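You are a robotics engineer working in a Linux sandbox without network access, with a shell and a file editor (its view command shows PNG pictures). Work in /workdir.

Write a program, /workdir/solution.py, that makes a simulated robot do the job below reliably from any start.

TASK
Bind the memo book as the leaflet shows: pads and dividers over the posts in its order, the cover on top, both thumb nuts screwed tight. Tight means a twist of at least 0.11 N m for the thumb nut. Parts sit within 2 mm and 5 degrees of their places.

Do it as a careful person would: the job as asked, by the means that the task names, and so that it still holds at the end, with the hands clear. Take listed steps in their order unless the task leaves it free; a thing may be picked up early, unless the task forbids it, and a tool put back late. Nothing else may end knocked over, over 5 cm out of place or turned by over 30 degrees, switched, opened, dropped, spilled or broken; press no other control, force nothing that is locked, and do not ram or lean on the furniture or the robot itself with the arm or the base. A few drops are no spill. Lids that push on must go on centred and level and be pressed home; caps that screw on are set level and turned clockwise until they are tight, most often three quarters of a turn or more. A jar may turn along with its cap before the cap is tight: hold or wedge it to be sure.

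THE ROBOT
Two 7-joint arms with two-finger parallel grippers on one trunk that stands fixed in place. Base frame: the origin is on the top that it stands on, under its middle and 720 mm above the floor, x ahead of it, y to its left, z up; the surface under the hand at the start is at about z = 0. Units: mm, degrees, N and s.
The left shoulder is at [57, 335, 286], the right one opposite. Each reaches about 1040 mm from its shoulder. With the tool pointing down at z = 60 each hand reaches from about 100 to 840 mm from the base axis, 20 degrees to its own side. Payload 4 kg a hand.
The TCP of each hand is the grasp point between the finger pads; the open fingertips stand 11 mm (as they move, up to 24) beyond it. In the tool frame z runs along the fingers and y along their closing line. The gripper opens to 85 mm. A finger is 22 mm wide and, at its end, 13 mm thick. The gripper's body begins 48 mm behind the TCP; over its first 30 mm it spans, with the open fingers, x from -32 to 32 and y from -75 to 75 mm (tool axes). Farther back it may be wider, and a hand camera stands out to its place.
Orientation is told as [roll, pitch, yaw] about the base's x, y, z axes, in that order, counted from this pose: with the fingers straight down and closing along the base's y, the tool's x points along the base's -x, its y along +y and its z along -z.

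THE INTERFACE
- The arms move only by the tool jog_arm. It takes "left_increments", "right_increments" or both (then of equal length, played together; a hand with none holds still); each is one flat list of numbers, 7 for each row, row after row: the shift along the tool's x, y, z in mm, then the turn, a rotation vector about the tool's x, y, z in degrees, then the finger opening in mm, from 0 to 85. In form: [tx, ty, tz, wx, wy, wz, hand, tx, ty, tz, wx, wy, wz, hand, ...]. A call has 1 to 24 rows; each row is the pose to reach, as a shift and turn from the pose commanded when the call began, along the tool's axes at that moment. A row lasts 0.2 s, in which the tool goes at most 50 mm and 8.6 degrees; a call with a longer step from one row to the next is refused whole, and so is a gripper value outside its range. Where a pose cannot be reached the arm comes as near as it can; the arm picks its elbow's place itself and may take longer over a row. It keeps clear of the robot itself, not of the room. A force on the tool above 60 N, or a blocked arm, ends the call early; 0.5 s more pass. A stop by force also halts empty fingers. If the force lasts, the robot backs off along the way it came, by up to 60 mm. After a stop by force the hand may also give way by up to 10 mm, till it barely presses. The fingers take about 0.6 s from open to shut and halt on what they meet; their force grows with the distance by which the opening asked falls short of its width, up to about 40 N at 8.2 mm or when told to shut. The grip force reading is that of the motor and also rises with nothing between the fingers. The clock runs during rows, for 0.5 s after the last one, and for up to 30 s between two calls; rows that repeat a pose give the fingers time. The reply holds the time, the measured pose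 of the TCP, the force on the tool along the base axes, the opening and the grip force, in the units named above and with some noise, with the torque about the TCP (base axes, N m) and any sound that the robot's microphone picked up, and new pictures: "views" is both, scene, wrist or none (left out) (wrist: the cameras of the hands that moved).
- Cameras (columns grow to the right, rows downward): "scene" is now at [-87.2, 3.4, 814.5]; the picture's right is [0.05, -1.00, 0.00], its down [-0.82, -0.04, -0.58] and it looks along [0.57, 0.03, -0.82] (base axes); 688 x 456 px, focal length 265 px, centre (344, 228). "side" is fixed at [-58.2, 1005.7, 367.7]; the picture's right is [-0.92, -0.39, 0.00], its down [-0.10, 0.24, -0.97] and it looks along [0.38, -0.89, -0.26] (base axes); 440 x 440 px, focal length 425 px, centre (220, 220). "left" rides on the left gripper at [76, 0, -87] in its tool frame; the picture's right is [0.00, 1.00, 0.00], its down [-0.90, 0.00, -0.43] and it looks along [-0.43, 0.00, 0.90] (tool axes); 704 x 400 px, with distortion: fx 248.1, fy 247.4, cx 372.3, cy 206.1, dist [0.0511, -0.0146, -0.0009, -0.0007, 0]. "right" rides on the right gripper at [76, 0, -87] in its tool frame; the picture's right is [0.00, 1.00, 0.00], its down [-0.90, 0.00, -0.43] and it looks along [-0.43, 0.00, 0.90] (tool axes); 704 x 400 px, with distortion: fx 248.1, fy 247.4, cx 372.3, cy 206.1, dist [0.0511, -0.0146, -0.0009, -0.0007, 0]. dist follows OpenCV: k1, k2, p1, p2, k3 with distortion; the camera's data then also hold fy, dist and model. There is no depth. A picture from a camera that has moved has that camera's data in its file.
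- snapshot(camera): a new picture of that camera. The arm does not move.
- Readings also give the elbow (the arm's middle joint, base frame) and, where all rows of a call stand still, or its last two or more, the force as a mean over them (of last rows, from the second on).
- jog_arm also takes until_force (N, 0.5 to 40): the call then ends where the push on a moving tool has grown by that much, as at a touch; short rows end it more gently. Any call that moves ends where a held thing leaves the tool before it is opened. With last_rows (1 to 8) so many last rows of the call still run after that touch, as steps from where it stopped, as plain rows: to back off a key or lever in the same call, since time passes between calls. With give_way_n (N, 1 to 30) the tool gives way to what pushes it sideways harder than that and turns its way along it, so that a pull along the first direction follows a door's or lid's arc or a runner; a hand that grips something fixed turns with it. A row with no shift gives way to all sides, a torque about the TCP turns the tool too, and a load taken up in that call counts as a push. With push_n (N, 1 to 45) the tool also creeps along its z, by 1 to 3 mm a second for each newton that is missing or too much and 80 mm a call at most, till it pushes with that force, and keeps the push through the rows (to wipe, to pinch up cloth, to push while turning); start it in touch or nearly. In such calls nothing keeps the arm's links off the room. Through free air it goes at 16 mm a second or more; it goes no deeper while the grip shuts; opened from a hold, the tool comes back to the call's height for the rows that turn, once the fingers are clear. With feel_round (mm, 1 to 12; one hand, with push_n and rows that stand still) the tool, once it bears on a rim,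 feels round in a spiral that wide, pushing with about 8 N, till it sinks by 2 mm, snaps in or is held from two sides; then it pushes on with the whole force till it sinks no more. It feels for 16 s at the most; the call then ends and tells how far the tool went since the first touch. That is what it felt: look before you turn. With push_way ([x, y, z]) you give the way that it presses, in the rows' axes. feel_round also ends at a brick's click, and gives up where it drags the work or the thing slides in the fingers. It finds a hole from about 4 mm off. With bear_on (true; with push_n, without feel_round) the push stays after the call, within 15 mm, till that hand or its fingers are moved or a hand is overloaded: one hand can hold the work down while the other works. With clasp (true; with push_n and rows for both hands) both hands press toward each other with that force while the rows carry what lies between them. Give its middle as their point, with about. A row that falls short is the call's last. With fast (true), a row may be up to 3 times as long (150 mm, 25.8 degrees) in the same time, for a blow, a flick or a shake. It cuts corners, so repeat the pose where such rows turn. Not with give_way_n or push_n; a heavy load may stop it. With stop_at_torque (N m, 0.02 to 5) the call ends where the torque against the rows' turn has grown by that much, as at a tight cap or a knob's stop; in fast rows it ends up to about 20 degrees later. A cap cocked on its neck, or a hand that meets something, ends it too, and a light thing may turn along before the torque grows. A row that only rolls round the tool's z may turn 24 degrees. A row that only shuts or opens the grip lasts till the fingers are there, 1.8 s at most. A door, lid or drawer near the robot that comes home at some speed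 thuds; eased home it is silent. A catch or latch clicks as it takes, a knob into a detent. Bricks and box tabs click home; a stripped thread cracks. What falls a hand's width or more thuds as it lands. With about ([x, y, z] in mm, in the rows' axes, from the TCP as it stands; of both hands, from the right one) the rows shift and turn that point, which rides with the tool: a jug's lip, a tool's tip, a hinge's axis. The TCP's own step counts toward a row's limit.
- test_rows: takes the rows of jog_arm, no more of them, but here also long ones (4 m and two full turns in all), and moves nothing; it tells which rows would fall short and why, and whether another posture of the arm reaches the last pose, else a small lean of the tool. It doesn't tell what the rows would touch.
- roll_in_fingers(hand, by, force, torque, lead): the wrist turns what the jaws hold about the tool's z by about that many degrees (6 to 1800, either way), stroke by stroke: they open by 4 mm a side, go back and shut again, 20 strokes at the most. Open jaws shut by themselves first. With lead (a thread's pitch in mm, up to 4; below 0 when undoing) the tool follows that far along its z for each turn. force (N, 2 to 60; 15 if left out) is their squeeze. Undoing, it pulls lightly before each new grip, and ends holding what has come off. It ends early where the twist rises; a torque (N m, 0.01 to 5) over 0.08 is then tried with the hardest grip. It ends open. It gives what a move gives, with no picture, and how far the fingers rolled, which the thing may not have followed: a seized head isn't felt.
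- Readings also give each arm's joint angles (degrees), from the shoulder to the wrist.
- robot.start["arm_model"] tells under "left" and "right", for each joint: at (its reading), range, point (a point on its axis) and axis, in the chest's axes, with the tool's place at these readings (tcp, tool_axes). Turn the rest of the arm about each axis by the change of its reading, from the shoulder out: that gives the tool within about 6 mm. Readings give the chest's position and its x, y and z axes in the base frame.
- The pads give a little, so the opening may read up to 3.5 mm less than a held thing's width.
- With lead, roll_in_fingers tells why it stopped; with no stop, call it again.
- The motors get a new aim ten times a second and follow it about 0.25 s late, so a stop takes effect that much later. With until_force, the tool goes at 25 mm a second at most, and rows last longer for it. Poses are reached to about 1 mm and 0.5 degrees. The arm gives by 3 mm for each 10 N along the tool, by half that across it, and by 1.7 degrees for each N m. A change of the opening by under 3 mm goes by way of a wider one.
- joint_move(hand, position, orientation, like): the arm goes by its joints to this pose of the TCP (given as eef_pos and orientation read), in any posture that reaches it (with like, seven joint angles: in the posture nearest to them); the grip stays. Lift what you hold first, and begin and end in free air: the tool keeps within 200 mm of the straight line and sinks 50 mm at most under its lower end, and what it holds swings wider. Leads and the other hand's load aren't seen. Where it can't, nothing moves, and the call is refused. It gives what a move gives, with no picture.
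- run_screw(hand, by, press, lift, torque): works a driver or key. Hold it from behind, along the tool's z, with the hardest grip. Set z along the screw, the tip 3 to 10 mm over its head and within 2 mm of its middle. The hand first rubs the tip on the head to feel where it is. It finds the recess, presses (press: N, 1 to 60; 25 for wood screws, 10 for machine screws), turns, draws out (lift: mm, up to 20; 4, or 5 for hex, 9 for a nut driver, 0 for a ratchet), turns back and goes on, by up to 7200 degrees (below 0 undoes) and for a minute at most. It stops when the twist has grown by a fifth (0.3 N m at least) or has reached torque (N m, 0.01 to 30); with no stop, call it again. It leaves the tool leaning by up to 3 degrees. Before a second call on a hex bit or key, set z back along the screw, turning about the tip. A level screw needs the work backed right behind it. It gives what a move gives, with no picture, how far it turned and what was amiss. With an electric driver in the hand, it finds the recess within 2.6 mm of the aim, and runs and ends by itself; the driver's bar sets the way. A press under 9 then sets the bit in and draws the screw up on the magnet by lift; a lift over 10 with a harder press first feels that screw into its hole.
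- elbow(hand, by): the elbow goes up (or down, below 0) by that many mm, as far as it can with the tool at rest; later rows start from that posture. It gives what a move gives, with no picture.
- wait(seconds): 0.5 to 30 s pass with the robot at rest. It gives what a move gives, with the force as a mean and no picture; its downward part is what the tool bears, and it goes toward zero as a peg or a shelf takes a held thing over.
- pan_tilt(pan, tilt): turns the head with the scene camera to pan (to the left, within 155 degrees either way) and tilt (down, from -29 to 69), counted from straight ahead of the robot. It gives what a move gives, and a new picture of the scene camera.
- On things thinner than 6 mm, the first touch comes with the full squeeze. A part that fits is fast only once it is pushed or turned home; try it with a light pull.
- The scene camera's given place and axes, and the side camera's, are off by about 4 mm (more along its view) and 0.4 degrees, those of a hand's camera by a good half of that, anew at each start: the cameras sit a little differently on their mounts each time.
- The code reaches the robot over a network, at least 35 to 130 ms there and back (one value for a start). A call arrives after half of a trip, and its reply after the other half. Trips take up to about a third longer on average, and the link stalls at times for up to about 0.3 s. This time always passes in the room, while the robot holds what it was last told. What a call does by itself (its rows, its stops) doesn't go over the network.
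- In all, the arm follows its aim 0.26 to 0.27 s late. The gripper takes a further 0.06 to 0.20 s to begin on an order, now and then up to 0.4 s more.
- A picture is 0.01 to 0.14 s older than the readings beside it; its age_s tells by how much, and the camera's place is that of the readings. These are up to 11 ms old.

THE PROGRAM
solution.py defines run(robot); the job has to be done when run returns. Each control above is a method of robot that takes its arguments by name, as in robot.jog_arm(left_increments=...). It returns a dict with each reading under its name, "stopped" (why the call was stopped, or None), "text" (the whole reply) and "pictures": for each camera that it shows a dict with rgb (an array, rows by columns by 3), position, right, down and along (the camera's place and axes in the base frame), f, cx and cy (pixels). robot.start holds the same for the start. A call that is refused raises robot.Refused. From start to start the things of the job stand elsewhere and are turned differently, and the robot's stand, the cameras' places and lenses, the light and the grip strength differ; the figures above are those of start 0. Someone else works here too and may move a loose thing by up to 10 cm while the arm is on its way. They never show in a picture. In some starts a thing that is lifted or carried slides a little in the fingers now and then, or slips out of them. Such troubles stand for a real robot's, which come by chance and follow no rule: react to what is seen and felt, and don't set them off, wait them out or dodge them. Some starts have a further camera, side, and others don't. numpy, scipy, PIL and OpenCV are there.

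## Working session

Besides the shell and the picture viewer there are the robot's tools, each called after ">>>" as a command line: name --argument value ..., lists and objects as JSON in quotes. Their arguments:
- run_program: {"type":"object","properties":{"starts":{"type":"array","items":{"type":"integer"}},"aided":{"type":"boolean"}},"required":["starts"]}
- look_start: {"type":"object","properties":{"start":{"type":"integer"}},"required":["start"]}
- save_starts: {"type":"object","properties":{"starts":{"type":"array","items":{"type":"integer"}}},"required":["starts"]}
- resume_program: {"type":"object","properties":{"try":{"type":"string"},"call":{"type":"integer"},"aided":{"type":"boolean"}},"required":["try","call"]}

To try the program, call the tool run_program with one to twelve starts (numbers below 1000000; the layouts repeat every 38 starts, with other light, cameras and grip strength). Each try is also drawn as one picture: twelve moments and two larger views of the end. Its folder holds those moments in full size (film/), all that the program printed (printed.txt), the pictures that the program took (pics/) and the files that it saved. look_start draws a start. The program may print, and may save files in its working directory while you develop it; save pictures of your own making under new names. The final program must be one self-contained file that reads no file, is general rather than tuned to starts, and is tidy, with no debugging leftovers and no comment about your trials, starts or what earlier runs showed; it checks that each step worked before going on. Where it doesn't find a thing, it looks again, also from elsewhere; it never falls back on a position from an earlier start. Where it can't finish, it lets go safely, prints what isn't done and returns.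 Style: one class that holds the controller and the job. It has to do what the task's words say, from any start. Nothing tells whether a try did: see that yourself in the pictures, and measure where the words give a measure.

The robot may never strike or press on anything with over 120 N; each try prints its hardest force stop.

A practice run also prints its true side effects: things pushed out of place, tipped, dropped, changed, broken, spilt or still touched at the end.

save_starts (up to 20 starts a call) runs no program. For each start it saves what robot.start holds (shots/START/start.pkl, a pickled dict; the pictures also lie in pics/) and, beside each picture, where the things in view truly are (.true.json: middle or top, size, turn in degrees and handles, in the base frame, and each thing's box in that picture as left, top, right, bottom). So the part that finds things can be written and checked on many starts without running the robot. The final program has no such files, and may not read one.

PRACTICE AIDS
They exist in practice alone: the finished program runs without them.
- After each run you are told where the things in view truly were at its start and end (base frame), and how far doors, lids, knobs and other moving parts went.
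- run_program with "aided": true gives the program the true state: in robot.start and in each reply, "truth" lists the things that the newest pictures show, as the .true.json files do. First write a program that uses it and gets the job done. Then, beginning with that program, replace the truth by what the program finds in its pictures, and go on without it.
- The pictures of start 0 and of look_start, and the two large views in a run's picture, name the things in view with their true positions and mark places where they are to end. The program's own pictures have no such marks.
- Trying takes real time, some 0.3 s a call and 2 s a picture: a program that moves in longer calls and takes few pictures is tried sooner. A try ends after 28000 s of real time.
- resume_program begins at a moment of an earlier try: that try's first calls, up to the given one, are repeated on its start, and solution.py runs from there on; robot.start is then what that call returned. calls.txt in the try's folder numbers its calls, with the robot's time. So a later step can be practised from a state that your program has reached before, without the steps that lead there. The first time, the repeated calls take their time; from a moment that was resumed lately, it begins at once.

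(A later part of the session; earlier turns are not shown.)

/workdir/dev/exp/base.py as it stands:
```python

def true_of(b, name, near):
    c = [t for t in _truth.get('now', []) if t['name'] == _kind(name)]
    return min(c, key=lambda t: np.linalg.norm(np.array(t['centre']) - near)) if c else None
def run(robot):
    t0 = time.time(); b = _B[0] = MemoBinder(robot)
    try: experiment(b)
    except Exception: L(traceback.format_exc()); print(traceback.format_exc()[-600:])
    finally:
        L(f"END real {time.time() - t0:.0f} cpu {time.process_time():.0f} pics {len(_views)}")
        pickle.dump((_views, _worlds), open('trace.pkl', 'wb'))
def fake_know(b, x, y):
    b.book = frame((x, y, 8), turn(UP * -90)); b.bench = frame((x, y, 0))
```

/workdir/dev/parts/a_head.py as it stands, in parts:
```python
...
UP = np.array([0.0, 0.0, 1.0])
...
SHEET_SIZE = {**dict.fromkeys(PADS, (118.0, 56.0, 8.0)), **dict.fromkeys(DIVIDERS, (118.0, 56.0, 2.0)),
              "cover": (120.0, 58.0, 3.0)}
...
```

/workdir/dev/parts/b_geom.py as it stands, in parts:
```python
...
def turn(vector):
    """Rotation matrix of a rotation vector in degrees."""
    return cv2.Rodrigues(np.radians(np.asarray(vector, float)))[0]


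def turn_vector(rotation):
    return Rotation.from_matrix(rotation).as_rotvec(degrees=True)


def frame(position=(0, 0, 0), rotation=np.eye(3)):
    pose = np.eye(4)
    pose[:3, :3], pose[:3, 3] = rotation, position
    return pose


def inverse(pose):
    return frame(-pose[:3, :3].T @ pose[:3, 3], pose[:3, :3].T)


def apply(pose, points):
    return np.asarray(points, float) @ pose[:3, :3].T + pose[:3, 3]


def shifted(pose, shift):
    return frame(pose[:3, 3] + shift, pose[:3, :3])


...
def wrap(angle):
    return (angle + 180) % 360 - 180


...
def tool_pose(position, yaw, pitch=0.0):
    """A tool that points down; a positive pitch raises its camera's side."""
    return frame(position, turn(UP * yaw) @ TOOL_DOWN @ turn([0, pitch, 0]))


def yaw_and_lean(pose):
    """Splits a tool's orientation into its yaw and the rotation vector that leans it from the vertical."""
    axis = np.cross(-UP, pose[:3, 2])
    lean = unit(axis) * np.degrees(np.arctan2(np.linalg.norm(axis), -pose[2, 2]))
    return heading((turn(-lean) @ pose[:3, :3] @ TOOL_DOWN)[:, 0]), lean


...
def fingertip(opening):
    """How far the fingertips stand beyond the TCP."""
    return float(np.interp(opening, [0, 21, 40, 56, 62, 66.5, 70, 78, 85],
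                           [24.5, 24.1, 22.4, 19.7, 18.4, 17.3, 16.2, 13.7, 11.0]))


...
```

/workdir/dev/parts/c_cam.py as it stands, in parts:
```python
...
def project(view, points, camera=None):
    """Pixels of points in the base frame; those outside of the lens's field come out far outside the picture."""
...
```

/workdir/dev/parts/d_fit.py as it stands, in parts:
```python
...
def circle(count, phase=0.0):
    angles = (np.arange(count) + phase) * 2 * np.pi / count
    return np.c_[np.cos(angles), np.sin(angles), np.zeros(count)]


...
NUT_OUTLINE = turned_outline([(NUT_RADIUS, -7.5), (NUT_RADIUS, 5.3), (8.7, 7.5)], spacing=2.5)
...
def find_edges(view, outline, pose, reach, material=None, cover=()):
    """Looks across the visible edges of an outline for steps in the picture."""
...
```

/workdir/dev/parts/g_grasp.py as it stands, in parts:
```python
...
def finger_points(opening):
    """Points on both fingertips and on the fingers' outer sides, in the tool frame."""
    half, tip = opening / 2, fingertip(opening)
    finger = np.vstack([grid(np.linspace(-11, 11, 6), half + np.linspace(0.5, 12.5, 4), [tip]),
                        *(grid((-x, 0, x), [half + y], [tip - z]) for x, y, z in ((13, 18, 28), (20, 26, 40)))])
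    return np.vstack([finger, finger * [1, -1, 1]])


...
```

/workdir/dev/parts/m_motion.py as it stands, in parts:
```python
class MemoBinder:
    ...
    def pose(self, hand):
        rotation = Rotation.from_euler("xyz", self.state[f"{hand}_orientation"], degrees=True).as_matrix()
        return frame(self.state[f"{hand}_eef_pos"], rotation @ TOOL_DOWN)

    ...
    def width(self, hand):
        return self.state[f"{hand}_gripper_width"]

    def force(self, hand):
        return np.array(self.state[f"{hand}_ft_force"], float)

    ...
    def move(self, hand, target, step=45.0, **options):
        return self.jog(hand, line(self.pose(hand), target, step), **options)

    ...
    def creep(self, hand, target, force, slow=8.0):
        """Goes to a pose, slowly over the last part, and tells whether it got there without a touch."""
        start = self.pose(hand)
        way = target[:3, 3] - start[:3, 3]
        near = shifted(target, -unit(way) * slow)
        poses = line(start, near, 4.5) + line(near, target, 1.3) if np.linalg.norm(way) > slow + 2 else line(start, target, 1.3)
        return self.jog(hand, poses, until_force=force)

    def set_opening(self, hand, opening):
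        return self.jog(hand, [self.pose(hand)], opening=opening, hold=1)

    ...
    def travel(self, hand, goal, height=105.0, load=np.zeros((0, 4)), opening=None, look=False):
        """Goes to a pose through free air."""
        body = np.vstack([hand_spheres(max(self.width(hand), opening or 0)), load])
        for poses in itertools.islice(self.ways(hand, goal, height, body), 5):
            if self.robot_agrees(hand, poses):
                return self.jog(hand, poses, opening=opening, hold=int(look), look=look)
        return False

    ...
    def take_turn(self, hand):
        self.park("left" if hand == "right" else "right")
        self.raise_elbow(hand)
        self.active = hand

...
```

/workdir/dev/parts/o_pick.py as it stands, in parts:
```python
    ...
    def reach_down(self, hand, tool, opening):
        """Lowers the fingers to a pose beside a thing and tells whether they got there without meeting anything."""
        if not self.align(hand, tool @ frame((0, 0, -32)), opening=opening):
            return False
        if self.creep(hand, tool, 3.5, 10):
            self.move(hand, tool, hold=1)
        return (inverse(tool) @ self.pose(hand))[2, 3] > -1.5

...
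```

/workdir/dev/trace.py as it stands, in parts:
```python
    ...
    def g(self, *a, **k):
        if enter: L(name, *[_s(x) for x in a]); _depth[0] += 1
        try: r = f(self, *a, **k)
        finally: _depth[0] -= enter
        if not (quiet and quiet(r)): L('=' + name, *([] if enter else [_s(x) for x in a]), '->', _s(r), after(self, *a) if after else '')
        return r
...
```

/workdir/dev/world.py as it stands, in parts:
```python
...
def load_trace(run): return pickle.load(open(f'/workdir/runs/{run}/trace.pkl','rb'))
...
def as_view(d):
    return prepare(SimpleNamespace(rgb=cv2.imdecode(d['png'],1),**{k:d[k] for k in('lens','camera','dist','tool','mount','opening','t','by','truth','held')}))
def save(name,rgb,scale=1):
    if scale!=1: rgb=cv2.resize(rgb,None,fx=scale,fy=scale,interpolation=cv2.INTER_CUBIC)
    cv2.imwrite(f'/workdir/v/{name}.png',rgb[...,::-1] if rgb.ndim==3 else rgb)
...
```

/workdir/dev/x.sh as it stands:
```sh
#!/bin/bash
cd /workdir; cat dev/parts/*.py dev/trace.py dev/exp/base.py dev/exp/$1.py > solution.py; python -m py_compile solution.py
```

```bash
cd /workdir; cat runs/013_start13/res.txt; tail -3 runs/013_start13/log.txt | cut -c1-200
```

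```text
plain p3 s2 pitch0 z0 -0.3 closed w54.7 g1.9 dz 0.6 F[-0.6  0.8  6.3] | up w53.9 true [0.0, 2.0] t0 tip 28.4
plain p3 s4 pitch0 z0 -0.0 closed w52.7 g3.4 dz 1.6 F[-1.5  0.5  8.2] | up w51.8 true [0.0, 2.0] t0 tip 7.5
plain p10 s2 pitch0 z0 0.6 closed w55.3 g3.3 dz 0.2 F[-0.8 -0.4  7.9] | up w53.9 true [0.0, 2.0] t0 tip 6.8
plain p10 s4 pitch0 z0 0.2 closed w54.6 g4.7 dz 0.5 F[-0.6  0.5  9.9] | up w52.2 true [0.0, 2.0] t0 tip 8.2
plain p20 s3 pitch0 z0 0.7 closed w55.7 g6.2 dz 0.1 F[-1.1 -1.9 13.8] | up w53.1 true [0.0, 2.0] t0 tip 7.9
slow p3 s3 pitch0 z0 0.1 closed w53.9 g2.2 dz 1.1 F[0.4 1.2 7. ] | up w53.2 true [0.0, 2.0] t0 tip 29.1
slow p10 s6 pitch0 z0 0.2 closed w51.8 g7.1 dz 1.8 F[-1.6  0.5 14.2] | up w49.6 true [0.0, 2.0] t0 tip 7.3
push p5 s3 pitch0 z0 -0.2 closed w54.1 g1.5 dz 1.7 F[-1.3 -0.9  6.9] | up w53.2 true [0.0, 2.0] t0 tip 4.6
plain p4 s3 pitch15 z0 0.0 closed w56.1 g5.4 dz 0.4 F[0.3 1.5 2.8] | up w56.1 true [28.0, 31.0] t0 tip 31.0 | hard w56.1 true [28.0, 30.0]
plain p12 s3 pitch15 z0 0.5 closed w55.8 g6.0 dz 0.1 F[-1.8 -0.4 10.9] | up w55.8 true [27.0, 29.0] t0 tip 29.3 | hard w55.8 true [27.0, 29.0]
plain p12 s9 pitch15 z0 -0.0 closed w56.2 g25.8 dz 0.5 F[-0.7  0.5 13.7] | up w56.2 true [26.0, 28.0] t0 tip 28.4 | hard w56.2 true [26.0, 28.0]
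plain p8 s3 pitch30 z0 16.1 closed w53.6 g0.2 dz 13.0 F[ 0.  -0.2 -0.2] | up w53.6 true [0.0, 2.0] t0 tip 46.4
plain p20 s9 pitch0 z0 0.3 closed w49.5 g9.8 dz 1.7 F[-4.3 -0.5 22.8] | up w48.7 true [0.0, 2.0] t0 tip 7.1
plain p3 s0.7 pitch0 z0 0.1 closed w55.9 g0.8 dz 0.1 F[ 1.5 -1.   1. ] | up w55.5 true [0.0, 2.0] t0 tip 28.7
plain p0 s2 pitch0 z0 -0.1 closed w53.2 g2.9 dz 1.4 F[ 0.8 -0.8  6.4] | up w53.9 true [0.0, 2.0] t0 tip 7.9
roll 0 pitch 0 model tip z at touch -0.24 [-0.1  0.1  0.9] 59.8
roll 10 pitch 0 model tip z at touch -0.74 [-0.1 -0.6  1.1] 59.8
roll 20 pitch 0 model tip z at touch -1.26 [-0.5  0.7  0.1] 59.8
roll 30 pitch 0 model tip z at touch -1.82 [ 0.6  0.  -0.1] 59.8
roll 0 pitch 10 model tip z at touch 0.05 [-0.7 -0.6 -0.1] 59.8
roll 0 pitch 25 model tip z at touch -0.03 [-0.6 -0.3  0.6] 59.8
 312.2  =creep right <440.0,-330.0,14.5 y-125 t10> 3 12 -> False <440.1,-330.2,20.4 y-125 t10> F[-0.5 -0.6  0.1] w59.8
 320.6  =creep right <440.0,-330.0,15.7 y-125 t25> 3 12 -> False <439.5,-329.7,21.8 y-125 t25> F[ 0.2 -0.6  0.7] w59.8
 322.6  END real 418 cpu 1 pics 0
```

```bash
cd /workdir; awk '/bring nut/{f=1} f' runs/012_start31/log.txt | cut -c1-210 | head -64; grep -c . runs/012_start31/calls.txt; tail -3 runs/012_start31/calls.txt | cut -c1-300
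```

```text
 567.3  bring nut start_nut
 567.3   next move[nut(199.8,-195.7,7.7 y-0 t0.0) s0.91 book=True ['l0.4', 'l0.5', 'r4.6', 'r4.8'] grasp[l<199.8,-195.7,28.3 y135 t0> c0.4 u-0 p0 r0 o41 b11.0]] 0.3s
 576.6   =take_in 2items [ 199.8 -195.7    7.7] 160 -> None nut(200.8,-194.2,7.3 y-0 t0.0)s0.90 err[-0.2 -0.2 -0.7]y0t0 nut(297.9,-226.3,9.8 y-11 t90.0)s0.74 err[-0.1 -0.3 -0.2]y0t-0
 576.6   next move[nut(200.8,-194.2,7.3 y-0 t0.0) s0.90 book=True ['l0.0', 'l0.0', 'r5.0', 'r5.2'] grasp[l<200.8,-194.2,27.9 y165 t0> c0.0 u-0 p0 r-0 o41 b11.0]] 0.3s
 576.6   pick move[nut(200.8,-194.2,7.3 y-0 t0.0) s0.90 book=True ['l0.0', 'l0.0', 'r5.0', 'r5.2'] grasp[l<200.8,-194.2,27.9 y165 t0> c0.0 u-0 p0 r-0 o41 b11.0]]
 578.5    =still_there nut(200.8,-194.2,7.0 y-0 t0.0) s0.90 view -> True  err[-0.2 -0.2 -1. ]y0t0
 586.4    =creep left <200.8,-194.2,27.6 y165 t0> 3.5 10 -> True <200.7,-193.4,27.7 y165 t0> F[-0.1 -0.6  0.5] w40.2
 587.4    =reach_down left <200.8,-194.2,27.6 y165 t0> 40.6 -> True <200.5,-194.5,27.7 y165 t0> F[ 0.6  0.1 -0.1] w40.2
 588.8    =set_opening left 11.6 -> True <200.5,-194.4,27.6 y165 t0> F[-0.8  0.   0.1] w20.1
 590.5    =creep left <200.5,-194.4,47.6 y165 t0> 15 0 -> True <201.3,-195.0,47.9 y165 t0> F[-0.8  0.  -0.2] w20.1
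 592.1    =still_held -> True grip[-2.1  0.3 22.6] p0.4 r-0.1 fit0.77 err[-2.5  0.2 -3.1]y0t0
 592.1   =pick -> True 
 592.1   start_nut
 594.4    =still_held -> True grip[-2.1  0.4 22.7] p0.4 r-0.3 fit0.71 err[-1.9  1.1 -2.7]y0t0
 599.4    =creep left <310.1,-81.5,79.4 y122 t1> 3 20 -> False <310.2,-82.3,84.3 y122 t1> F[0.3 0.6 0.7] w20.1
 623.3    =roll left 360 -> False <307.8,-79.2,80.4 y-59 t0> F[-0.2  0.6  0.6] w31.6
 626.7    =sits_on_post left 0 -> True 
 626.7   =start_nut -> True 
 626.7  tighten left 0
 684.9   =roll left 720 -> False <309.0,-79.5,78.9 y-59 t1> F[0.  0.6 0.1] w31.7
 754.5   =roll left 720 -> False <307.7,-79.9,75.8 y65 t1> F[ 0.5  0.4 -0.2] w31.6
 801.2   ! roll_in_fingers the twist at the wrist rose to the torque asked for  429.0
 801.2   =roll left 720 -> True <308.6,-79.6,75.2 y76 t0> F[0.2 0.6 0.4] w31.5
 817.0   ! roll_in_fingers the twist at the wrist rose to the torque asked for  13.0
 817.0   =roll left 60 -> True <308.6,-79.6,77.8 y109 t0> F[-0.4  0.6  0. ] w31.4
 820.5   =set_opening left 0 -> True <308.7,-79.5,108.8 y109 t0> F[ 0.1 -0.3  0.1] w0.0
 827.3   =creep left <308.9,-79.7,84.5 y109 t0> 3 12 -> False <308.6,-80.2,87.3 y109 t0> F[ 0.3 -0.2  1. ] w0.0
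 828.0   =feel_height left [-40.  18.] 64.0 3 -> 62.8 
 828.0  =tighten -> True 
 828.0  bring nut start_nut
 828.0   next move[nut(297.9,-226.3,9.8 y-11 t90.0) s0.74 book=True ['r7.0', 'r9.9'] grasp[r<297.9,-239.9,26.0 y90 t40> c7.0 u-16 p50 r-0 o41 b11.0]] 0.2s
 838.0   =take_in 2items [ 297.9 -226.3    9.8] 160 -> None nut(297.7,-225.5,10.0 y93 t90.0)s0.84 err[-0.3  0.5 -0. ]y0t-0
 838.0   next move[nut(297.7,-225.5,10.0 y93 t90.0) s0.84 book=True ['r6.4', 'r9.7'] grasp[r<298.1,-239.1,26.2 y92 t40> c6.4 u-16 p50 r-0 o41 b11.0]] 0.2s
 838.0   pick move[nut(297.7,-225.5,10.0 y93 t90.0) s0.84 book=True ['r6.4', 'r9.7'] grasp[r<298.1,-239.1,26.2 y92 t40> c6.4 u-16 p50 r-0 o41 b11.0]]
 841.7    =still_there nut(297.8,-225.5,10.1 y88 t90.0) s0.84 view -> True  err[-0.2  0.5  0.1]y0t-0
 849.3    =creep right <297.9,-239.1,26.3 y90 t40> 3.5 10 -> True <298.0,-239.4,27.0 y90 t40> F[ 0.7 -1.2  0.2] w40.5
 850.3    =reach_down right <297.9,-239.1,26.3 y90 t40> 40.6 -> True <298.3,-239.4,26.2 y90 t40> F[-0.4 -0.3 -0.4] w40.5
 851.6    =set_opening right 11.6 -> True <297.3,-239.2,26.3 y90 t40> F[0.6 0.6 0. ] w20.2
 853.4    =creep right <297.3,-239.2,46.3 y90 t40> 15 0 -> True <298.0,-238.4,46.2 y90 t40> F[ 0.   0.2 -0.2] w20.2
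 855.0    =still_held -> True grip[-1.  -0.5 21.2] p49.3 r0.2 fit0.68 err[ 0.9  0.9 -0.2]y0t-1
 855.0   =pick -> True 
 855.0   =ready_for_book -> False 
 855.0   set_down
 860.5    =still_held -> True grip[-1.8 -0.5 23. ] p47.4 r0.1 fit0.76 err[ 0.6 -0.5 -3. ]y0t2
 863.8    =creep right <287.0,-241.1,21.2 y90 t50> 3 11 -> False <286.7,-241.3,34.9 y91 t50> F[0.3 0.4 0.4] w20.2
 865.1    =set_opening right 31.2 -> True <285.6,-242.1,35.2 y91 t50> F[-0.2  0.   0.2] w31.5
 866.5   next move[nut(287.4,-257.7,7.5 y0 t0.0) s0.84 book=True ['l0.4', 'l0.4', 'r4.6', 'r4.8'] grasp[l<287.4,-257.7,28.1 y165 t0> c0.4 u0 p0 r0 o41 b11.0]] 0.4s
 876.6   =take_in 2items [ 287.4 -257.7    7.5] 160 -> None nut(284.0,-254.7,7.2 y0 t0.0)s0.86 err[-0.   0.3 -0.8]y0t0
 876.6   next move[nut(284.0,-254.7,7.2 y0 t0.0) s0.86 book=True ['l0.0', 'l0.0', 'r5.0', 'r5.1'] grasp[l<284.0,-254.7,27.8 y165 t0> c0.0 u-0 p0 r0 o41 b11.0]] 0.4s
 876.6   pick move[nut(284.0,-254.7,7.2 y0 t0.0) s0.86 book=True ['l0.0', 'l0.0', 'r5.0', 'r5.1'] grasp[l<284.0,-254.7,27.8 y165 t0> c0.0 u-0 p0 r0 o41 b11.0]]
 878.7    =still_there nut(283.9,-254.8,6.8 y-0 t0.0) s0.86 view -> True  err[-0.1  0.2 -1.2]y0t0
 886.4    =creep left <283.9,-254.8,27.4 y165 t0> 3.5 10 -> True <283.6,-254.6,26.4 y165 t0> F[-0.7  0.6 -0.7] w40.5
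 887.4    =reach_down left <283.9,-254.8,27.4 y165 t0> 40.6 -> True <283.5,-255.1,27.9 y165 t0> F[-0.3 -0.2  0.1] w40.5
 888.7    =set_opening left 11.6 -> True <283.5,-255.0,27.8 y165 t0> F[-0.4 -0.3 -0.4] w21.0
 890.5    =creep left <283.5,-255.0,47.8 y165 t0> 15 0 -> True <284.2,-254.9,47.5 y165 t0> F[-0.6  0.2 -0.4] w21.0
 892.1    =still_held -> True grip[-2.   0.4 22.8] p0.7 r0.4 fit0.78 err[-2.4  0.3 -3.5]y0t1
 892.1   =pick -> True 
 892.1   start_nut
 894.5    =still_held -> True grip[-1.7  0.2 22.5] p0.7 r0.1 fit0.74 err[-1.5  1.9 -2.6]y0t-0
 899.7    =creep left <308.8,-161.3,79.0 y117 t0> 3 20 -> False <309.0,-161.1,82.4 y117 t0> F[-0.3 -0.5 -1.3] w21.0
 923.6    =roll left 360 -> False <308.7,-160.2,80.1 y-63 t1> F[0.  0.7 0.1] w31.4
 926.8    =sits_on_post left 1 -> True 
 926.8   =start_nut -> True 
 926.8  tighten left 1
506
504 1119.3 s jog_arm
505 1119.3 s test_rows
506 1122.5 s jog_arm
```

```bash
cd /workdir; awk '/bring cover/{f=1} /bring nut/{f=0} f' runs/012_start4/log.txt | cut -c1-210 | grep -v "fit cover\|=creep\|=set_opening" | head -30;  grep -h "!\|disagree\|=travel\|=look_at\|set_down\|shove\|False" runs/012_start4/log.txt runs/012_start0/log.txt | grep -v "=creep" | cut -c1-200
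```

```text
 456.2  bring cover thread
 456.2   next move[cover(446.5,122.4,8.9 y-83 t22.3) s0.87 book=True [] ] 0.3s
 466.8   =take_in 2items [446.5 122.4   8.9] 160 -> None cover(446.3,121.7,11.1 y-83 t21.4)s0.88 err[ 0.3 -0.3 -0.9]y-0t-1
 466.8   next move[cover(446.3,121.7,11.1 y-83 t21.4) s0.88 book=False [] push[l<438.1,197.3,25.0 y-83 t0> c2.9 by[  4. -35.   0.] to(449.8,91.9,10.5 y-83 t8.7)]] 1.4s
 466.8   shove cover(446.3,121.7,11.1 y-83 t21.4) s0.88 push[l<438.1,197.3,25.0 y-83 t0> c2.9 by[  4. -35.   0.] to(449.8,91.9,10.5 y-83 t8.7)]
 472.8    =still_there cover(446.4,121.7,11.0 y-83 t21.3) s0.88 view -> True  err[ 0.4 -0.3 -1. ]y-0t-1
 480.8    =reach_down left <438.1,197.3,25.0 y-83 t0> 0 -> True <437.1,197.0,24.0 y-83 t0> F[0.4 0.1 0.4] w0.0
 486.0   next move[cover(449.8,91.9,10.5 y-83 t8.7) s0.88 book=True ['l0.3', 'l0.7', 'r0.9', 'r0.9'] grasp[l<449.6,93.3,27.7 y-83 t9> c0.3 u-4 p-0 r-0 o71 b4.1]] 0.4s
 490.8   =take_in 2items [449.8  91.9  10.5] 160 -> None cover(457.6,91.8,3.9 y-87 t5.4)s0.95 err[-0.4 -0.2 -1.1]y0t0
 490.8   next move[cover(457.6,91.8,3.9 y-87 t5.4) s0.95 book=True ['l2.8', 'l3.2', 'r3.4', 'r3.4'] grasp[l<458.4,107.6,23.2 y-87 t5> c2.8 u-16 p0 r-0 o71 b2.4]] 0.5s
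 490.8   pick move[cover(457.6,91.8,3.9 y-87 t5.4) s0.95 book=True ['l2.8', 'l3.2', 'r3.4', 'r3.4'] grasp[l<458.4,107.6,23.2 y-87 t5> c2.8 u-16 p0 r-0 o71 b2.4]]
 493.3    =still_there cover(457.6,91.8,3.9 y-87 t5.3) s0.95 view -> True  err[-0.4 -0.2 -1.1]y0t0
 503.0    =reach_down left <458.4,107.7,23.2 y-87 t5> 71.0 -> True <458.5,107.2,23.9 y-87 t5> F[ 0.  -0.2  0.6] w70.8
 508.0   =pick -> False 
 508.0   next move[cover(457.6,91.8,3.9 y-87 t5.3) s0.95 book=True ['l3.9', 'l4.4', 'r4.6', 'r4.6'] grasp[l<457.7,119.6,23.4 y-87 t5> c3.9 u-28 p-0 r-0 o71 b2.3]] 0.3s
 511.6   =take_in 2items [457.6  91.8   3.9] 160 -> None cover(457.7,91.5,4.2 y-87 t5.2)s0.95 err[-0.3 -0.5 -0.8]y0t0
 511.6   next move[cover(457.7,91.5,4.2 y-87 t5.2) s0.95 book=True ['l3.5', 'l4.0', 'r4.1', 'r4.1'] grasp[l<457.7,119.3,23.4 y-87 t5> c3.5 u-28 p0 r0 o71 b2.4]] 0.3s
 511.6   pick move[cover(457.7,91.5,4.2 y-87 t5.2) s0.95 book=True ['l3.5', 'l4.0', 'r4.1', 'r4.1'] grasp[l<457.7,119.3,23.4 y-87 t5> c3.5 u-28 p0 r0 o71 b2.4]]
 513.7    =still_there cover(457.7,91.5,4.0 y-87 t5.1) s0.95 view -> True  err[-0.3 -0.5 -1. ]y0t0
 523.1    =reach_down left <457.6,119.3,23.4 y-86 t5> 71.0 -> True <457.2,118.9,23.5 y-87 t5> F[0.1 0.1 0.2] w70.8
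 528.1   =pick -> False 
 528.1   next move[cover(457.7,91.5,4.0 y-87 t5.1) s0.95 book=True ['l6.2', 'l6.7', 'r6.9', 'r6.9'] grasp[l<457.6,119.3,23.4 y-86 t5> c6.2 u-28 p0 r0 o71 b2.4]] 0.3s
 532.0   =take_in 2items [457.7  91.5   4. ] 160 -> None cover(461.5,91.0,1.0 y-87 t0.3)s0.95 err[ 0.5 -0.  -1. ]y-0t0
 532.0   next move[cover(461.5,91.0,1.0 y-87 t0.3) s0.95 book=False [] push[l<465.1,15.1,25.0 y93 t0> c3.9 by[-4. 85.  0.] to(457.7,170.9,1.5 y-87 t0.0)]] 1.6s
 532.0   shove cover(461.5,91.0,1.0 y-87 t0.3) s0.95 push[l<465.1,15.1,25.0 y93 t0> c3.9 by[-4. 85.  0.] to(457.7,170.9,1.5 y-87 t0.0)]
 540.8    =still_there cover(461.4,90.9,0.7 y-87 t0.4) s0.95 view -> True  err[ 0.4 -0.1 -1.3]y-0t0
 548.7    =reach_down left <465.1,15.1,25.0 y93 t0> 0 -> True <465.2,15.4,25.7 y93 t0> F[0.6 0.5 0. ] w0.0
 556.0   next move[cover(457.7,170.9,1.5 y-87 t0.0) s0.95 book=True ['l0.3', 'l0.8', 'r0.9', 'r0.9'] grasp[l<457.3,178.9,18.5 y93 t0> c0.3 u-8 p0 r0 o71 b3.0]] 0.3s
 562.2   =take_in 2items [457.7 170.9   1.5] 160 -> None cover(458.2,170.5,1.0 y-87 t1.0)s0.95 err[ 0.2 -0.5 -1. ]y-0t1
 562.2   next move[cover(458.2,170.5,1.0 y-87 t1.0) s0.95 book=True ['l0.3', 'l0.8', 'r0.9', 'r0.9'] grasp[l<458.1,178.7,19.2 y93 t1> c0.3 u-8 p-0 r0 o71 b3.1]] 0.3s
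 301.3   =ready_for_book -> False 
 301.3   set_down
 466.8   next move[cover(446.3,121.7,11.1 y-83 t21.4) s0.88 book=False [] push[l<438.1,197.3,25.0 y-83 t0> c2.9 by[  4. -35.   0.] to(449.8,91.9,10.5 y-83 t8.7)]] 1.4s
 466.8   shove cover(446.3,121.7,11.1 y-83 t21.4) s0.88 push[l<438.1,197.3,25.0 y-83 t0> c2.9 by[  4. -35.   0.] to(449.8,91.9,10.5 y-83 t8.7)]
 508.0   =pick -> False 
 528.1   =pick -> False 
 532.0   next move[cover(461.5,91.0,1.0 y-87 t0.3) s0.95 book=False [] push[l<465.1,15.1,25.0 y93 t0> c3.9 by[-4. 85.  0.] to(457.7,170.9,1.5 y-87 t0.0)]] 1.6s
 532.0   shove cover(461.5,91.0,1.0 y-87 t0.3) s0.95 push[l<465.1,15.1,25.0 y93 t0> c3.9 by[-4. 85.  0.] to(457.7,170.9,1.5 y-87 t0.0)]
 578.7   =pick -> False 
 599.4   =pick -> False 
 686.6    =roll left 360 -> False <308.7,-180.6,78.0 y-64 t0> F[ 1.1  0.1 -0.7] w31.6
 755.8   =roll left 720 -> False <307.8,-180.3,78.7 y-64 t0> F[-0.7  0.3  0.3] w32.0
 824.3   =roll left 720 -> False <309.2,-179.3,81.1 y-89 t0> F[0.1 0.7 0.2] w31.6
 842.5   ! roll_in_fingers the grip shut on nothing  0.0
 842.5   =roll left 720 -> False <312.6,-166.2,88.4 y74 t1> F[ 0.1 -1.   0.8] w0.0
 877.9   ! roll_in_fingers the twist at the wrist rose to the torque asked for  351.0
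 897.6   ! roll_in_fingers the twist at the wrist rose to the torque asked for  2.0
 961.9    =roll left 360 -> False <308.1,-258.3,79.9 y-68 t0> F[ 0.1 -0.5  0.1] w31.7
1032.9   =roll left 720 -> False <308.3,-260.1,79.3 y-67 t1> F[ 0.2 -0.1 -0.2] w31.6
1090.0   =roll left 720 -> False <307.9,-259.1,77.3 y-68 t0> F[-0.5 -1.2  0.9] w31.7
1150.2   ! roll_in_fingers the twist at the wrist rose to the torque asked for  482.0
1167.6   ! roll_in_fingers the twist at the wrist rose to the torque asked for  2.0
 396.5   next move[cover(490.8,471.0,13.1 y-176 t24.0) s0.90 book=False [] push[l<415.0,465.7,31.5 y4 t0> c10.0 by[85.  7.  0.] to(570.6,477.2,13.2 y-176 t23.0)]] 1.3s
 396.5   shove cover(490.8,471.0,13.1 y-176 t24.0) s0.90 push[l<415.0,465.7,31.5 y4 t0> c10.0 by[85.  7.  0.] to(570.6,477.2,13.2 y-176 t23.0)]
 515.4    =roll left 360 -> False <309.0,119.3,80.6 y-40 t1> F[-0.1 -0.9 -0.3] w31.8
 578.6   =roll left 720 -> False <308.4,120.4,78.6 y-40 t1> F[ 0.6 -0.6 -0.2] w31.5
 635.0   =roll left 720 -> False <308.4,120.6,77.4 y-40 t0> F[ 0.3 -0.4  0.1] w31.5
 673.3   ! roll_in_fingers the twist at the wrist rose to the torque asked for  352.0
 690.9   ! roll_in_fingers the twist at the wrist rose to the torque asked for  2.0
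 752.6    =roll left 360 -> False <309.4,39.3,79.6 y-50 t0> F[ 0.3  0.  -0.7] w31.5
 815.5   =roll left 720 -> False <308.9,40.0,80.0 y-50 t0> F[ 0.1 -0.4 -0.4] w31.7
 885.2   =roll left 720 -> False <308.0,40.1,77.1 y58 t1> F[ 0.1 -0.5  1.2] w31.9
 920.3   ! roll_in_fingers the twist at the wrist rose to the torque asked for  361.0
 937.9   ! roll_in_fingers the twist at the wrist rose to the torque asked for  11.0
```

```bash
cd /workdir; awk '$1>562 && $1<622' runs/012_start4/log.txt | grep "reach_down\|set_opening\|still_held\|=pick" | cut -c1-160; cat > /tmp/t.py <<'E'
exec(open('/workdir/dev/world.py').read())
V,W=load_trace('012_start31')
ims=[]
for d in V:
    if d['held'] and d['held'][0]=='nut' and d['by']=='still_held':
        v=as_view(d); g=d['held'][1]; t=min([t for t in d['truth'] if t['name']=='thumb nut'],key=lambda t:np.linalg.norm(t['centre']-(v.tool@g)[:3,3]))
        print(d['t'],g[:3,3].round(1),apply(inverse(v.tool),t['centre']).round(1),t['size'],v.opening)
        im=cv2.resize(v.rgb,None,fx=5,fy=5,interpolation=cv2.INTER_CUBIC); P=frame(t['centre'],(v.tool@g)[:3,:3])
        e=find_edges(v,NUT_OUTLINE,P,2.5,'brass'); c=project(v,[P[:3,3]])[0]*5
        for p in e.pixels: cv2.circle(im,tuple(int(x) for x in p*5+2),2,(0,0,255),-1)
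        ims.append(im[int(c[1])-200:int(c[1])+200,int(c[0])-200:int(c[0])+200])
save('nut',np.hstack(ims[:4]))
E
python /tmp/t.py
```

```text
 573.7    =reach_down left <458.2,178.6,19.1 y93 t1> 71.0 -> True <458.1,178.2,19.5 y92 t1> F[ 0.   0.5 -0.3] w71.4
 575.2    =set_opening left 49.0 -> True <459.5,177.6,23.0 y92 t1> F[ 0.3 -0.1  6.8] w49.8
 577.1    =set_opening left 71.0 -> True <459.6,177.6,23.2 y92 t1> F[-0.1 -0.4  0.7] w71.4
 578.7   =pick -> False 
 594.5    =reach_down left <454.8,190.2,19.0 y93 t1> 71.0 -> True <454.9,190.7,19.0 y92 t1> F[ 0.2 -0.4 -0.4] w71.1
 596.0    =set_opening left 49.0 -> True <457.9,190.2,23.2 y92 t1> F[1.7 0.2 7.7] w49.7
 597.7    =set_opening left 71.0 -> True <458.1,190.1,23.5 y92 t1> F[ 0.2 -0.2 -0.5] w71.2
 599.4   =pick -> False 
 614.9    =reach_down left <453.8,201.9,18.8 y93 t1> 71.0 -> True <453.6,201.6,18.2 y93 t1> F[ 0.1  0.4 -0.7] w71.3
 616.9    =set_opening left 49.0 -> True <454.2,201.4,19.6 y93 t0> F[0.5 0.3 2.8] w58.1
 620.4    =still_held -> True grip[31.6 -0.  18.4] p0.1 r0.7 fit0.90 err[-0.2  0.3 -0.8]y1t0
 620.4   =pick -> True 
592.1 [ 0.2  0.  20.6] [ 0.4 -0.1 19.5] [21.0, 21.0, 15.0] 20.1
594.4 [-2.1  0.3 22.6] [-0.1 -0.5 20. ] [21.0, 21.0, 15.0] 20.1
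855.0 [-0.1  0.  21.2] [-0.5  0.4 20.4] [21.0, 21.0, 15.0] 20.2
860.5 [-1.  -0.5 21.2] [ 0.2  0.1 20.7] [21.0, 21.0, 15.0] 20.2
892.1 [ 0.2  0.  21. ] [ 0.4 -0.  19.3] [21.0, 21.0, 15.0] 21.0
894.5 [-2.   0.4 22.8] [ 0.7 -0.3 19.9] [21.0, 21.0, 15.0] 21.0
```

View /workdir/v/nut.png

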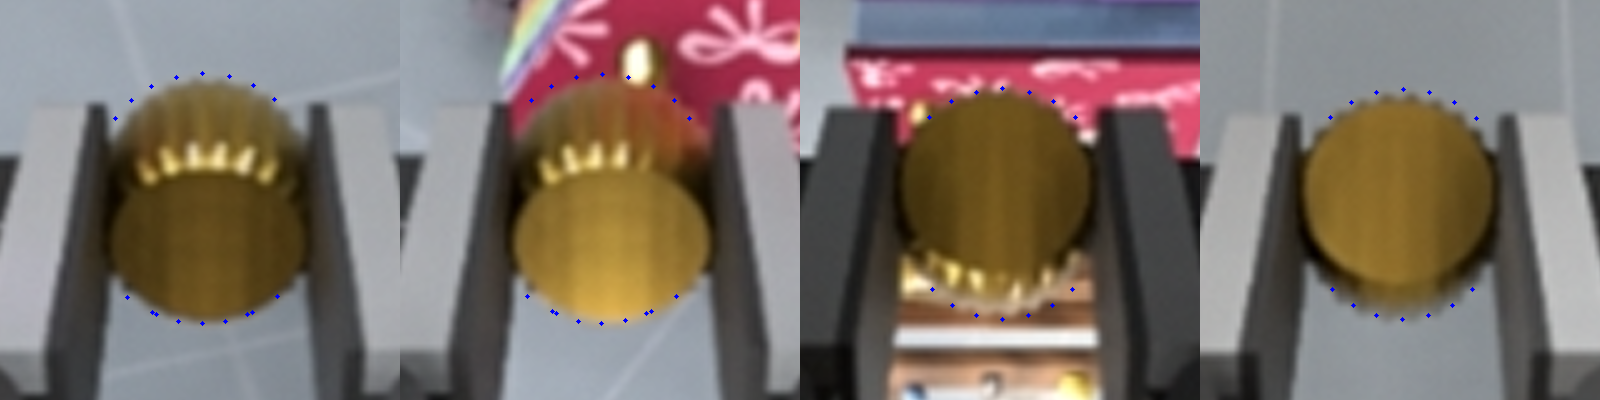

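```bash
cd /workdir; python - <<'E'
f='dev/parts/g_grasp.py'; s=open(f).read()
s=s.replace("half + np.linspace(0.5, 12.5, 4), [tip])","half + np.linspace(0.5, 9.5, 4), [tip])").replace("((13, 18, 28), (20, 26, 40))","((11, 13, 7), (13, 18, 28), (20, 26, 40))")
open(f,'w').write(s)
E
cat > dev/exp/flat3.py <<'E'

def experiment(b):
    k = int(os.getcwd().split('start')[-1]) // 38
    fake_know(b, 290, -420); hand = 'right'; name = 'orange' if k != 1 else 'cover'; W = SHEET_SIZE[name][1]
    out = open('res.txt', 'w', buffering=1)
    b.take_turn(hand)
    g = tool_pose((236.7, -112, 35), -95) if name == 'orange' else tool_pose((525.5, -119.3, 19.0), 164) @ frame(rotation=turn([0, 0, 0]))
    if name == 'cover': g = tool_pose((525.5 - 38, -119.3 + 11, 20.0), 164)
    b.travel(hand, shifted(g, UP * 75), opening=71); b.reach_down(hand, g, 71)
    b.set_opening(hand, 47); b.move(hand, shifted(g, UP * 55), 15)
    b.travel(hand, tool_pose((385, -281, 80), -125 if name == 'orange' else 164), 0); b.creep(hand, shifted(b.pose(hand), -UP * 63), 3, 10)
    b.set_opening(hand, 71); b.move(hand, shifted(b.pose(hand), UP * 50), 15, hold=1, look=True)
    near = np.array([385, -281, 1.0])
    trials = [(p, dz, 0, 9) for p in (5, 10, 15, 22) for dz in (-1, 0, 0.7)] + [(15, -1, 1.5, 9), (15, -2, 1.5, 9), (-15, -1, 0, 9), (10, -1, 1.5, 9), (22, -1, 1.5, 9), (0, -2, 0, 9), (0, -1, 0, 9), (0, -2, 1, 9), (15, -1, 0, 4), (15, 0.7, 0, 4), (15, 1.3, 0, 9), (-22, -1, 0, 9)]
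    if k == 2: trials = [(p, dz, 0, 9) for p in (8, 12, 18, 30, -12, -18) for dz in (-1.5, -0.5)] + [(15, -1, r, 9) for r in (-3, -2, -1, 1, 2, 3)] + [(15, -1, 0, 9)] * 6
    for pitch, dz, roll, squeeze in trials:
        t = true_of(b, name, near); near = np.array(t['centre']); yaw = t['yaw']; now = yaw_and_lean(b.pose(hand))[0]
        mid = near - 6.5 * (name == 'orange') * (turn(UP * yaw) @ [1, 0, 0]); yaw = yaw if abs(wrap(yaw - now)) < 90 else yaw + 180
        tool = tool_pose((*mid[:2], 0), yaw, pitch) @ frame(rotation=turn([roll, 0, 0])) @ frame((0, 0, -fingertip(W)))
        tool = shifted(tool, UP * (dz - apply(tool, finger_points(W))[:, 2].min()))
        b.move(hand, tool @ frame((0, 0, -32)), opening=W + 13)
        ok = b.reach_down(hand, tool, W + 13); e = (b.pose(hand) - tool)[2, 3]; re_ = turn_vector(tool[:3, :3].T @ b.pose(hand)[:3, :3])[0]
        b.set_opening(hand, W - squeeze)
        r = f"pitch{pitch} dz{dz} roll{roll} s{squeeze} ok{ok:d} ez{e:.1f} er{re_:.1f} closed w{b.width(hand)} F{b.force(hand)[2]}"
        p = b.pose(hand); b.move(hand, shifted(p, UP * 30), 6, hold=1, look=True)
        t = true_of(b, name, near)
        r += f" | up w{b.width(hand)} true {t['foot_top_z']} t{t['tilt']} " + ('HELD' if t['centre'][2] > 15 else '-')
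        if t['centre'][2] > 15:
            b.move(hand, shifted(p, UP * 1.5), 5); b.set_opening(hand, W + 13); b.move(hand, shifted(p, UP * 40), 10, hold=1, look=True)
        print(r, file=out)
E
dev/x.sh flat3
```

```text
(no output)
```

```bash
cd /workdir; setsid bash -c 'while true; do echo "$(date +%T) $(free -m | awk "/Mem/{print \$3}") $(ps -eo rss,pcpu,comm | grep -i python | awk "{printf \"%d/%d \", \$1/1024, \$2}")" >> /workdir/dev/mem.log; sleep 30; done' > /dev/null 2>&1 < /dev/null & sleep 2; cat /workdir/dev/mem.log
```

```text
cat: /workdir/dev/mem.log: No such file or directory
```

>>> run_program --starts '[13,51,89]' --aided true

```text
start 13: the program ran to its end; ended at 370 s after 242 calls; force stops 0; side effects: none; picture: runs/014_start13/film.png
truly, at the start (base frame, mm): punched note pad middle [341.0, -65.0, 22.0], turned 104.0 degrees; tab divider middle [237.0, -117.0, 19.0], turned -95.0 degrees; punched note pad middle [159.0, -747.0, 24.0], turned 90.0 degrees; tab divider middle [339.0, -725.0, 19.0], turned -102.0 degrees; punched note pad middle [84.0, -111.0, 4.0], turned 82.0 degrees; tab divider middle [169.0, -690.0, 19.0], turned -102.0 degrees; punched note pad middle [349.0, -747.0, 24.0], turned -85.0 degrees; front cover middle [506.0, -114.0, 5.0], turned -16.0 degrees; thumb nut middle [200.0, -360.0, 8.0], turned -144.0 degrees; thumb nut middle [320.0, -554.0, 8.0], turned 172.0 degrees; page rest middle [298.0, -710.0, 9.0], turned -102.0 degrees; page rest middle [280.0, -115.0, 9.0], turned -95.0 degrees; pen end knob middle [300.0, 125.0, 19.0], turned -90.0 degrees; beehive bead middle [250.0, 125.0, 22.0], turned -90.0 degrees; round bead middle [350.0, 175.0, 19.0], turned -90.0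 degrees; bead board middle [300.0, 150.0, 10.0], turned -90.0 degrees
truly, at the end (base frame, mm): punched note pad middle [341.0, -65.0, 22.0], turned 104.0 degrees; tab divider middle [364.0, -272.0, 1.0], turned -126.0 degrees; punched note pad middle [159.0, -747.0, 24.0], turned 90.0 degrees; tab divider middle [339.0, -725.0, 19.0], turned -102.0 degrees; punched note pad middle [84.0, -111.0, 4.0], turned 82.0 degrees; tab divider middle [169.0, -690.0, 19.0], turned -102.0 degrees; punched note pad middle [349.0, -747.0, 24.0], turned -85.0 degrees; front cover middle [506.0, -114.0, 5.0], turned -16.0 degrees; thumb nut middle [200.0, -360.0, 8.0], turned -144.0 degrees; thumb nut middle [320.0, -554.0, 8.0], turned 172.0 degrees; nut board middle [400.0, -420.0, 8.0], turned -90.0 degrees; page rest middle [280.0, -115.0, 9.0], turned -95.0 degrees; back cover middle [290.0, -420.0, 31.0], turned -90.0 degrees; beadable pen middle [380.0, 339.0, 24.0], turned 90.0 degrees; beadable pen middle [430.0, 339.0, 24.0], turned 90.0 degrees; pen display block middle [280.0, 340.0, 24.0], turned -90.0 degrees

start 51: the program ran to its end; ended at 433 s after 278 calls; force stops 0; side effects: none; picture: runs/014_start51/film.png
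truly, at the start (base frame, mm): punched note pad middle [341.0, -65.0, 22.0], turned 104.0 degrees; tab divider middle [237.0, -117.0, 19.0], turned -95.0 degrees; punched note pad middle [160.0, -747.0, 24.0], turned 90.0 degrees; tab divider middle [339.0, -725.0, 19.0], turned -102.0 degrees; punched note pad middle [84.0, -111.0, 4.0], turned 82.0 degrees; tab divider middle [169.0, -690.0, 19.0], turned -102.0 degrees; punched note pad middle [349.0, -747.0, 24.0], turned -85.0 degrees; front cover middle [506.0, -113.0, 5.0], turned -16.0 degrees; thumb nut middle [200.0, -360.0, 8.0], turned -144.0 degrees; thumb nut middle [321.0, -554.0, 8.0], turned 172.0 degrees; page rest middle [281.0, -115.0, 9.0], turned -95.0 degrees; pen end knob middle [300.0, 125.0, 19.0], turned -90.0 degrees; beehive bead middle [250.0, 125.0, 22.0], turned -90.0 degrees; round bead middle [350.0, 175.0, 19.0], turned -90.0 degrees; bead board middle [300.0, 150.0, 10.0], turned -90.0 degrees; page rest middle [298.0, -710.0, 9.0], turned -102.0 degrees
truly, at the end (base frame, mm): punched note pad middle [341.0, -65.0, 22.0], turned 104.0 degrees; tab divider middle [237.0, -117.0, 19.0], turned -95.0 degrees; punched note pad middle [160.0, -747.0, 24.0], turned 90.0 degrees; tab divider middle [339.0, -725.0, 19.0], turned -102.0 degrees; punched note pad middle [84.0, -111.0, 4.0], turned 82.0 degrees; tab divider middle [169.0, -690.0, 19.0], turned -102.0 degrees; punched note pad middle [349.0, -747.0, 24.0], turned -85.0 degrees; front cover middle [403.0, -285.0, 2.0], turned -11.0 degrees; thumb nut middle [200.0, -360.0, 8.0], turned -144.0 degrees; thumb nut middle [321.0, -554.0, 8.0], turned 172.0 degrees; nut board middle [400.0, -420.0, 8.0], turned -90.0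 degrees; back cover middle [290.0, -420.0, 31.0], turned -90.0 degrees; page rest middle [281.0, -115.0, 9.0], turned -95.0 degrees; leaflet middle [607.0, -420.0, 118.0], turned -90.0 degrees; beadable pen middle [380.0, 340.0, 24.0], turned 90.0 degrees; beadable pen middle [430.0, 340.0, 24.0], turned 90.0 degrees

start 89: the program ran to its end; ended at 392 s after 266 calls; force stops 0; side effects: none; picture: runs/014_start89/film.png
truly, at the start (base frame, mm): punched note pad middle [341.0, -65.0, 22.0], turned 104.0 degrees; tab divider middle [237.0, -117.0, 19.0], turned -95.0 degrees; punched note pad middle [160.0, -747.0, 24.0], turned 90.0 degrees; tab divider middle [339.0, -725.0, 19.0], turned -102.0 degrees; punched note pad middle [84.0, -111.0, 4.0], turned 82.0 degrees; tab divider middle [169.0, -690.0, 19.0], turned -102.0 degrees; punched note pad middle [349.0, -747.0, 24.0], turned -85.0 degrees; front cover middle [506.0, -113.0, 5.0], turned -16.0 degrees; thumb nut middle [200.0, -360.0, 8.0], turned -144.0 degrees; thumb nut middle [321.0, -554.0, 8.0], turned 172.0 degrees; leaflet middle [607.0, -420.0, 118.0], turned -90.0 degrees; nut board middle [400.0, -420.0, 8.0], turned -90.0 degrees; back cover middle [290.0, -420.0, 31.0], turned -90.0 degrees; page rest middle [281.0, -115.0, 9.0], turned -95.0 degrees; pen end knob middle [300.0, 125.0, 19.0], turned -90.0 degrees; beehive bead middle [250.0, 125.0, 22.0], turned -90.0 degrees
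truly, at the end (base frame, mm): punched note pad middle [341.0, -65.0, 22.0], turned 104.0 degrees; tab divider middle [394.0, -290.0, 1.0], turned -130.0 degrees; punched note pad middle [160.0, -747.0, 24.0], turned 90.0 degrees; tab divider middle [339.0, -725.0, 19.0], turned -102.0 degrees; punched note pad middle [84.0, -111.0, 4.0], turned 82.0 degrees; tab divider middle [169.0, -690.0, 19.0], turned -102.0 degrees; punched note pad middle [349.0, -747.0, 24.0], turned -85.0 degrees; front cover middle [506.0, -113.0, 5.0], turned -16.0 degrees; thumb nut middle [200.0, -360.0, 8.0], turned -144.0 degrees; thumb nut middle [321.0, -554.0, 8.0], turned 172.0 degrees; nut board middle [400.0, -420.0, 8.0], turned -90.0 degrees; back cover middle [290.0, -420.0, 31.0], turned -90.0 degrees; page rest middle [281.0, -115.0, 9.0], turned -95.0 degrees; leaflet middle [607.0, -420.0, 118.0], turned -90.0 degrees; beadable pen middle [380.0, 340.0, 24.0], turned 90.0 degrees; beadable pen middle [430.0, 340.0, 24.0], turned 90.0 degrees
```

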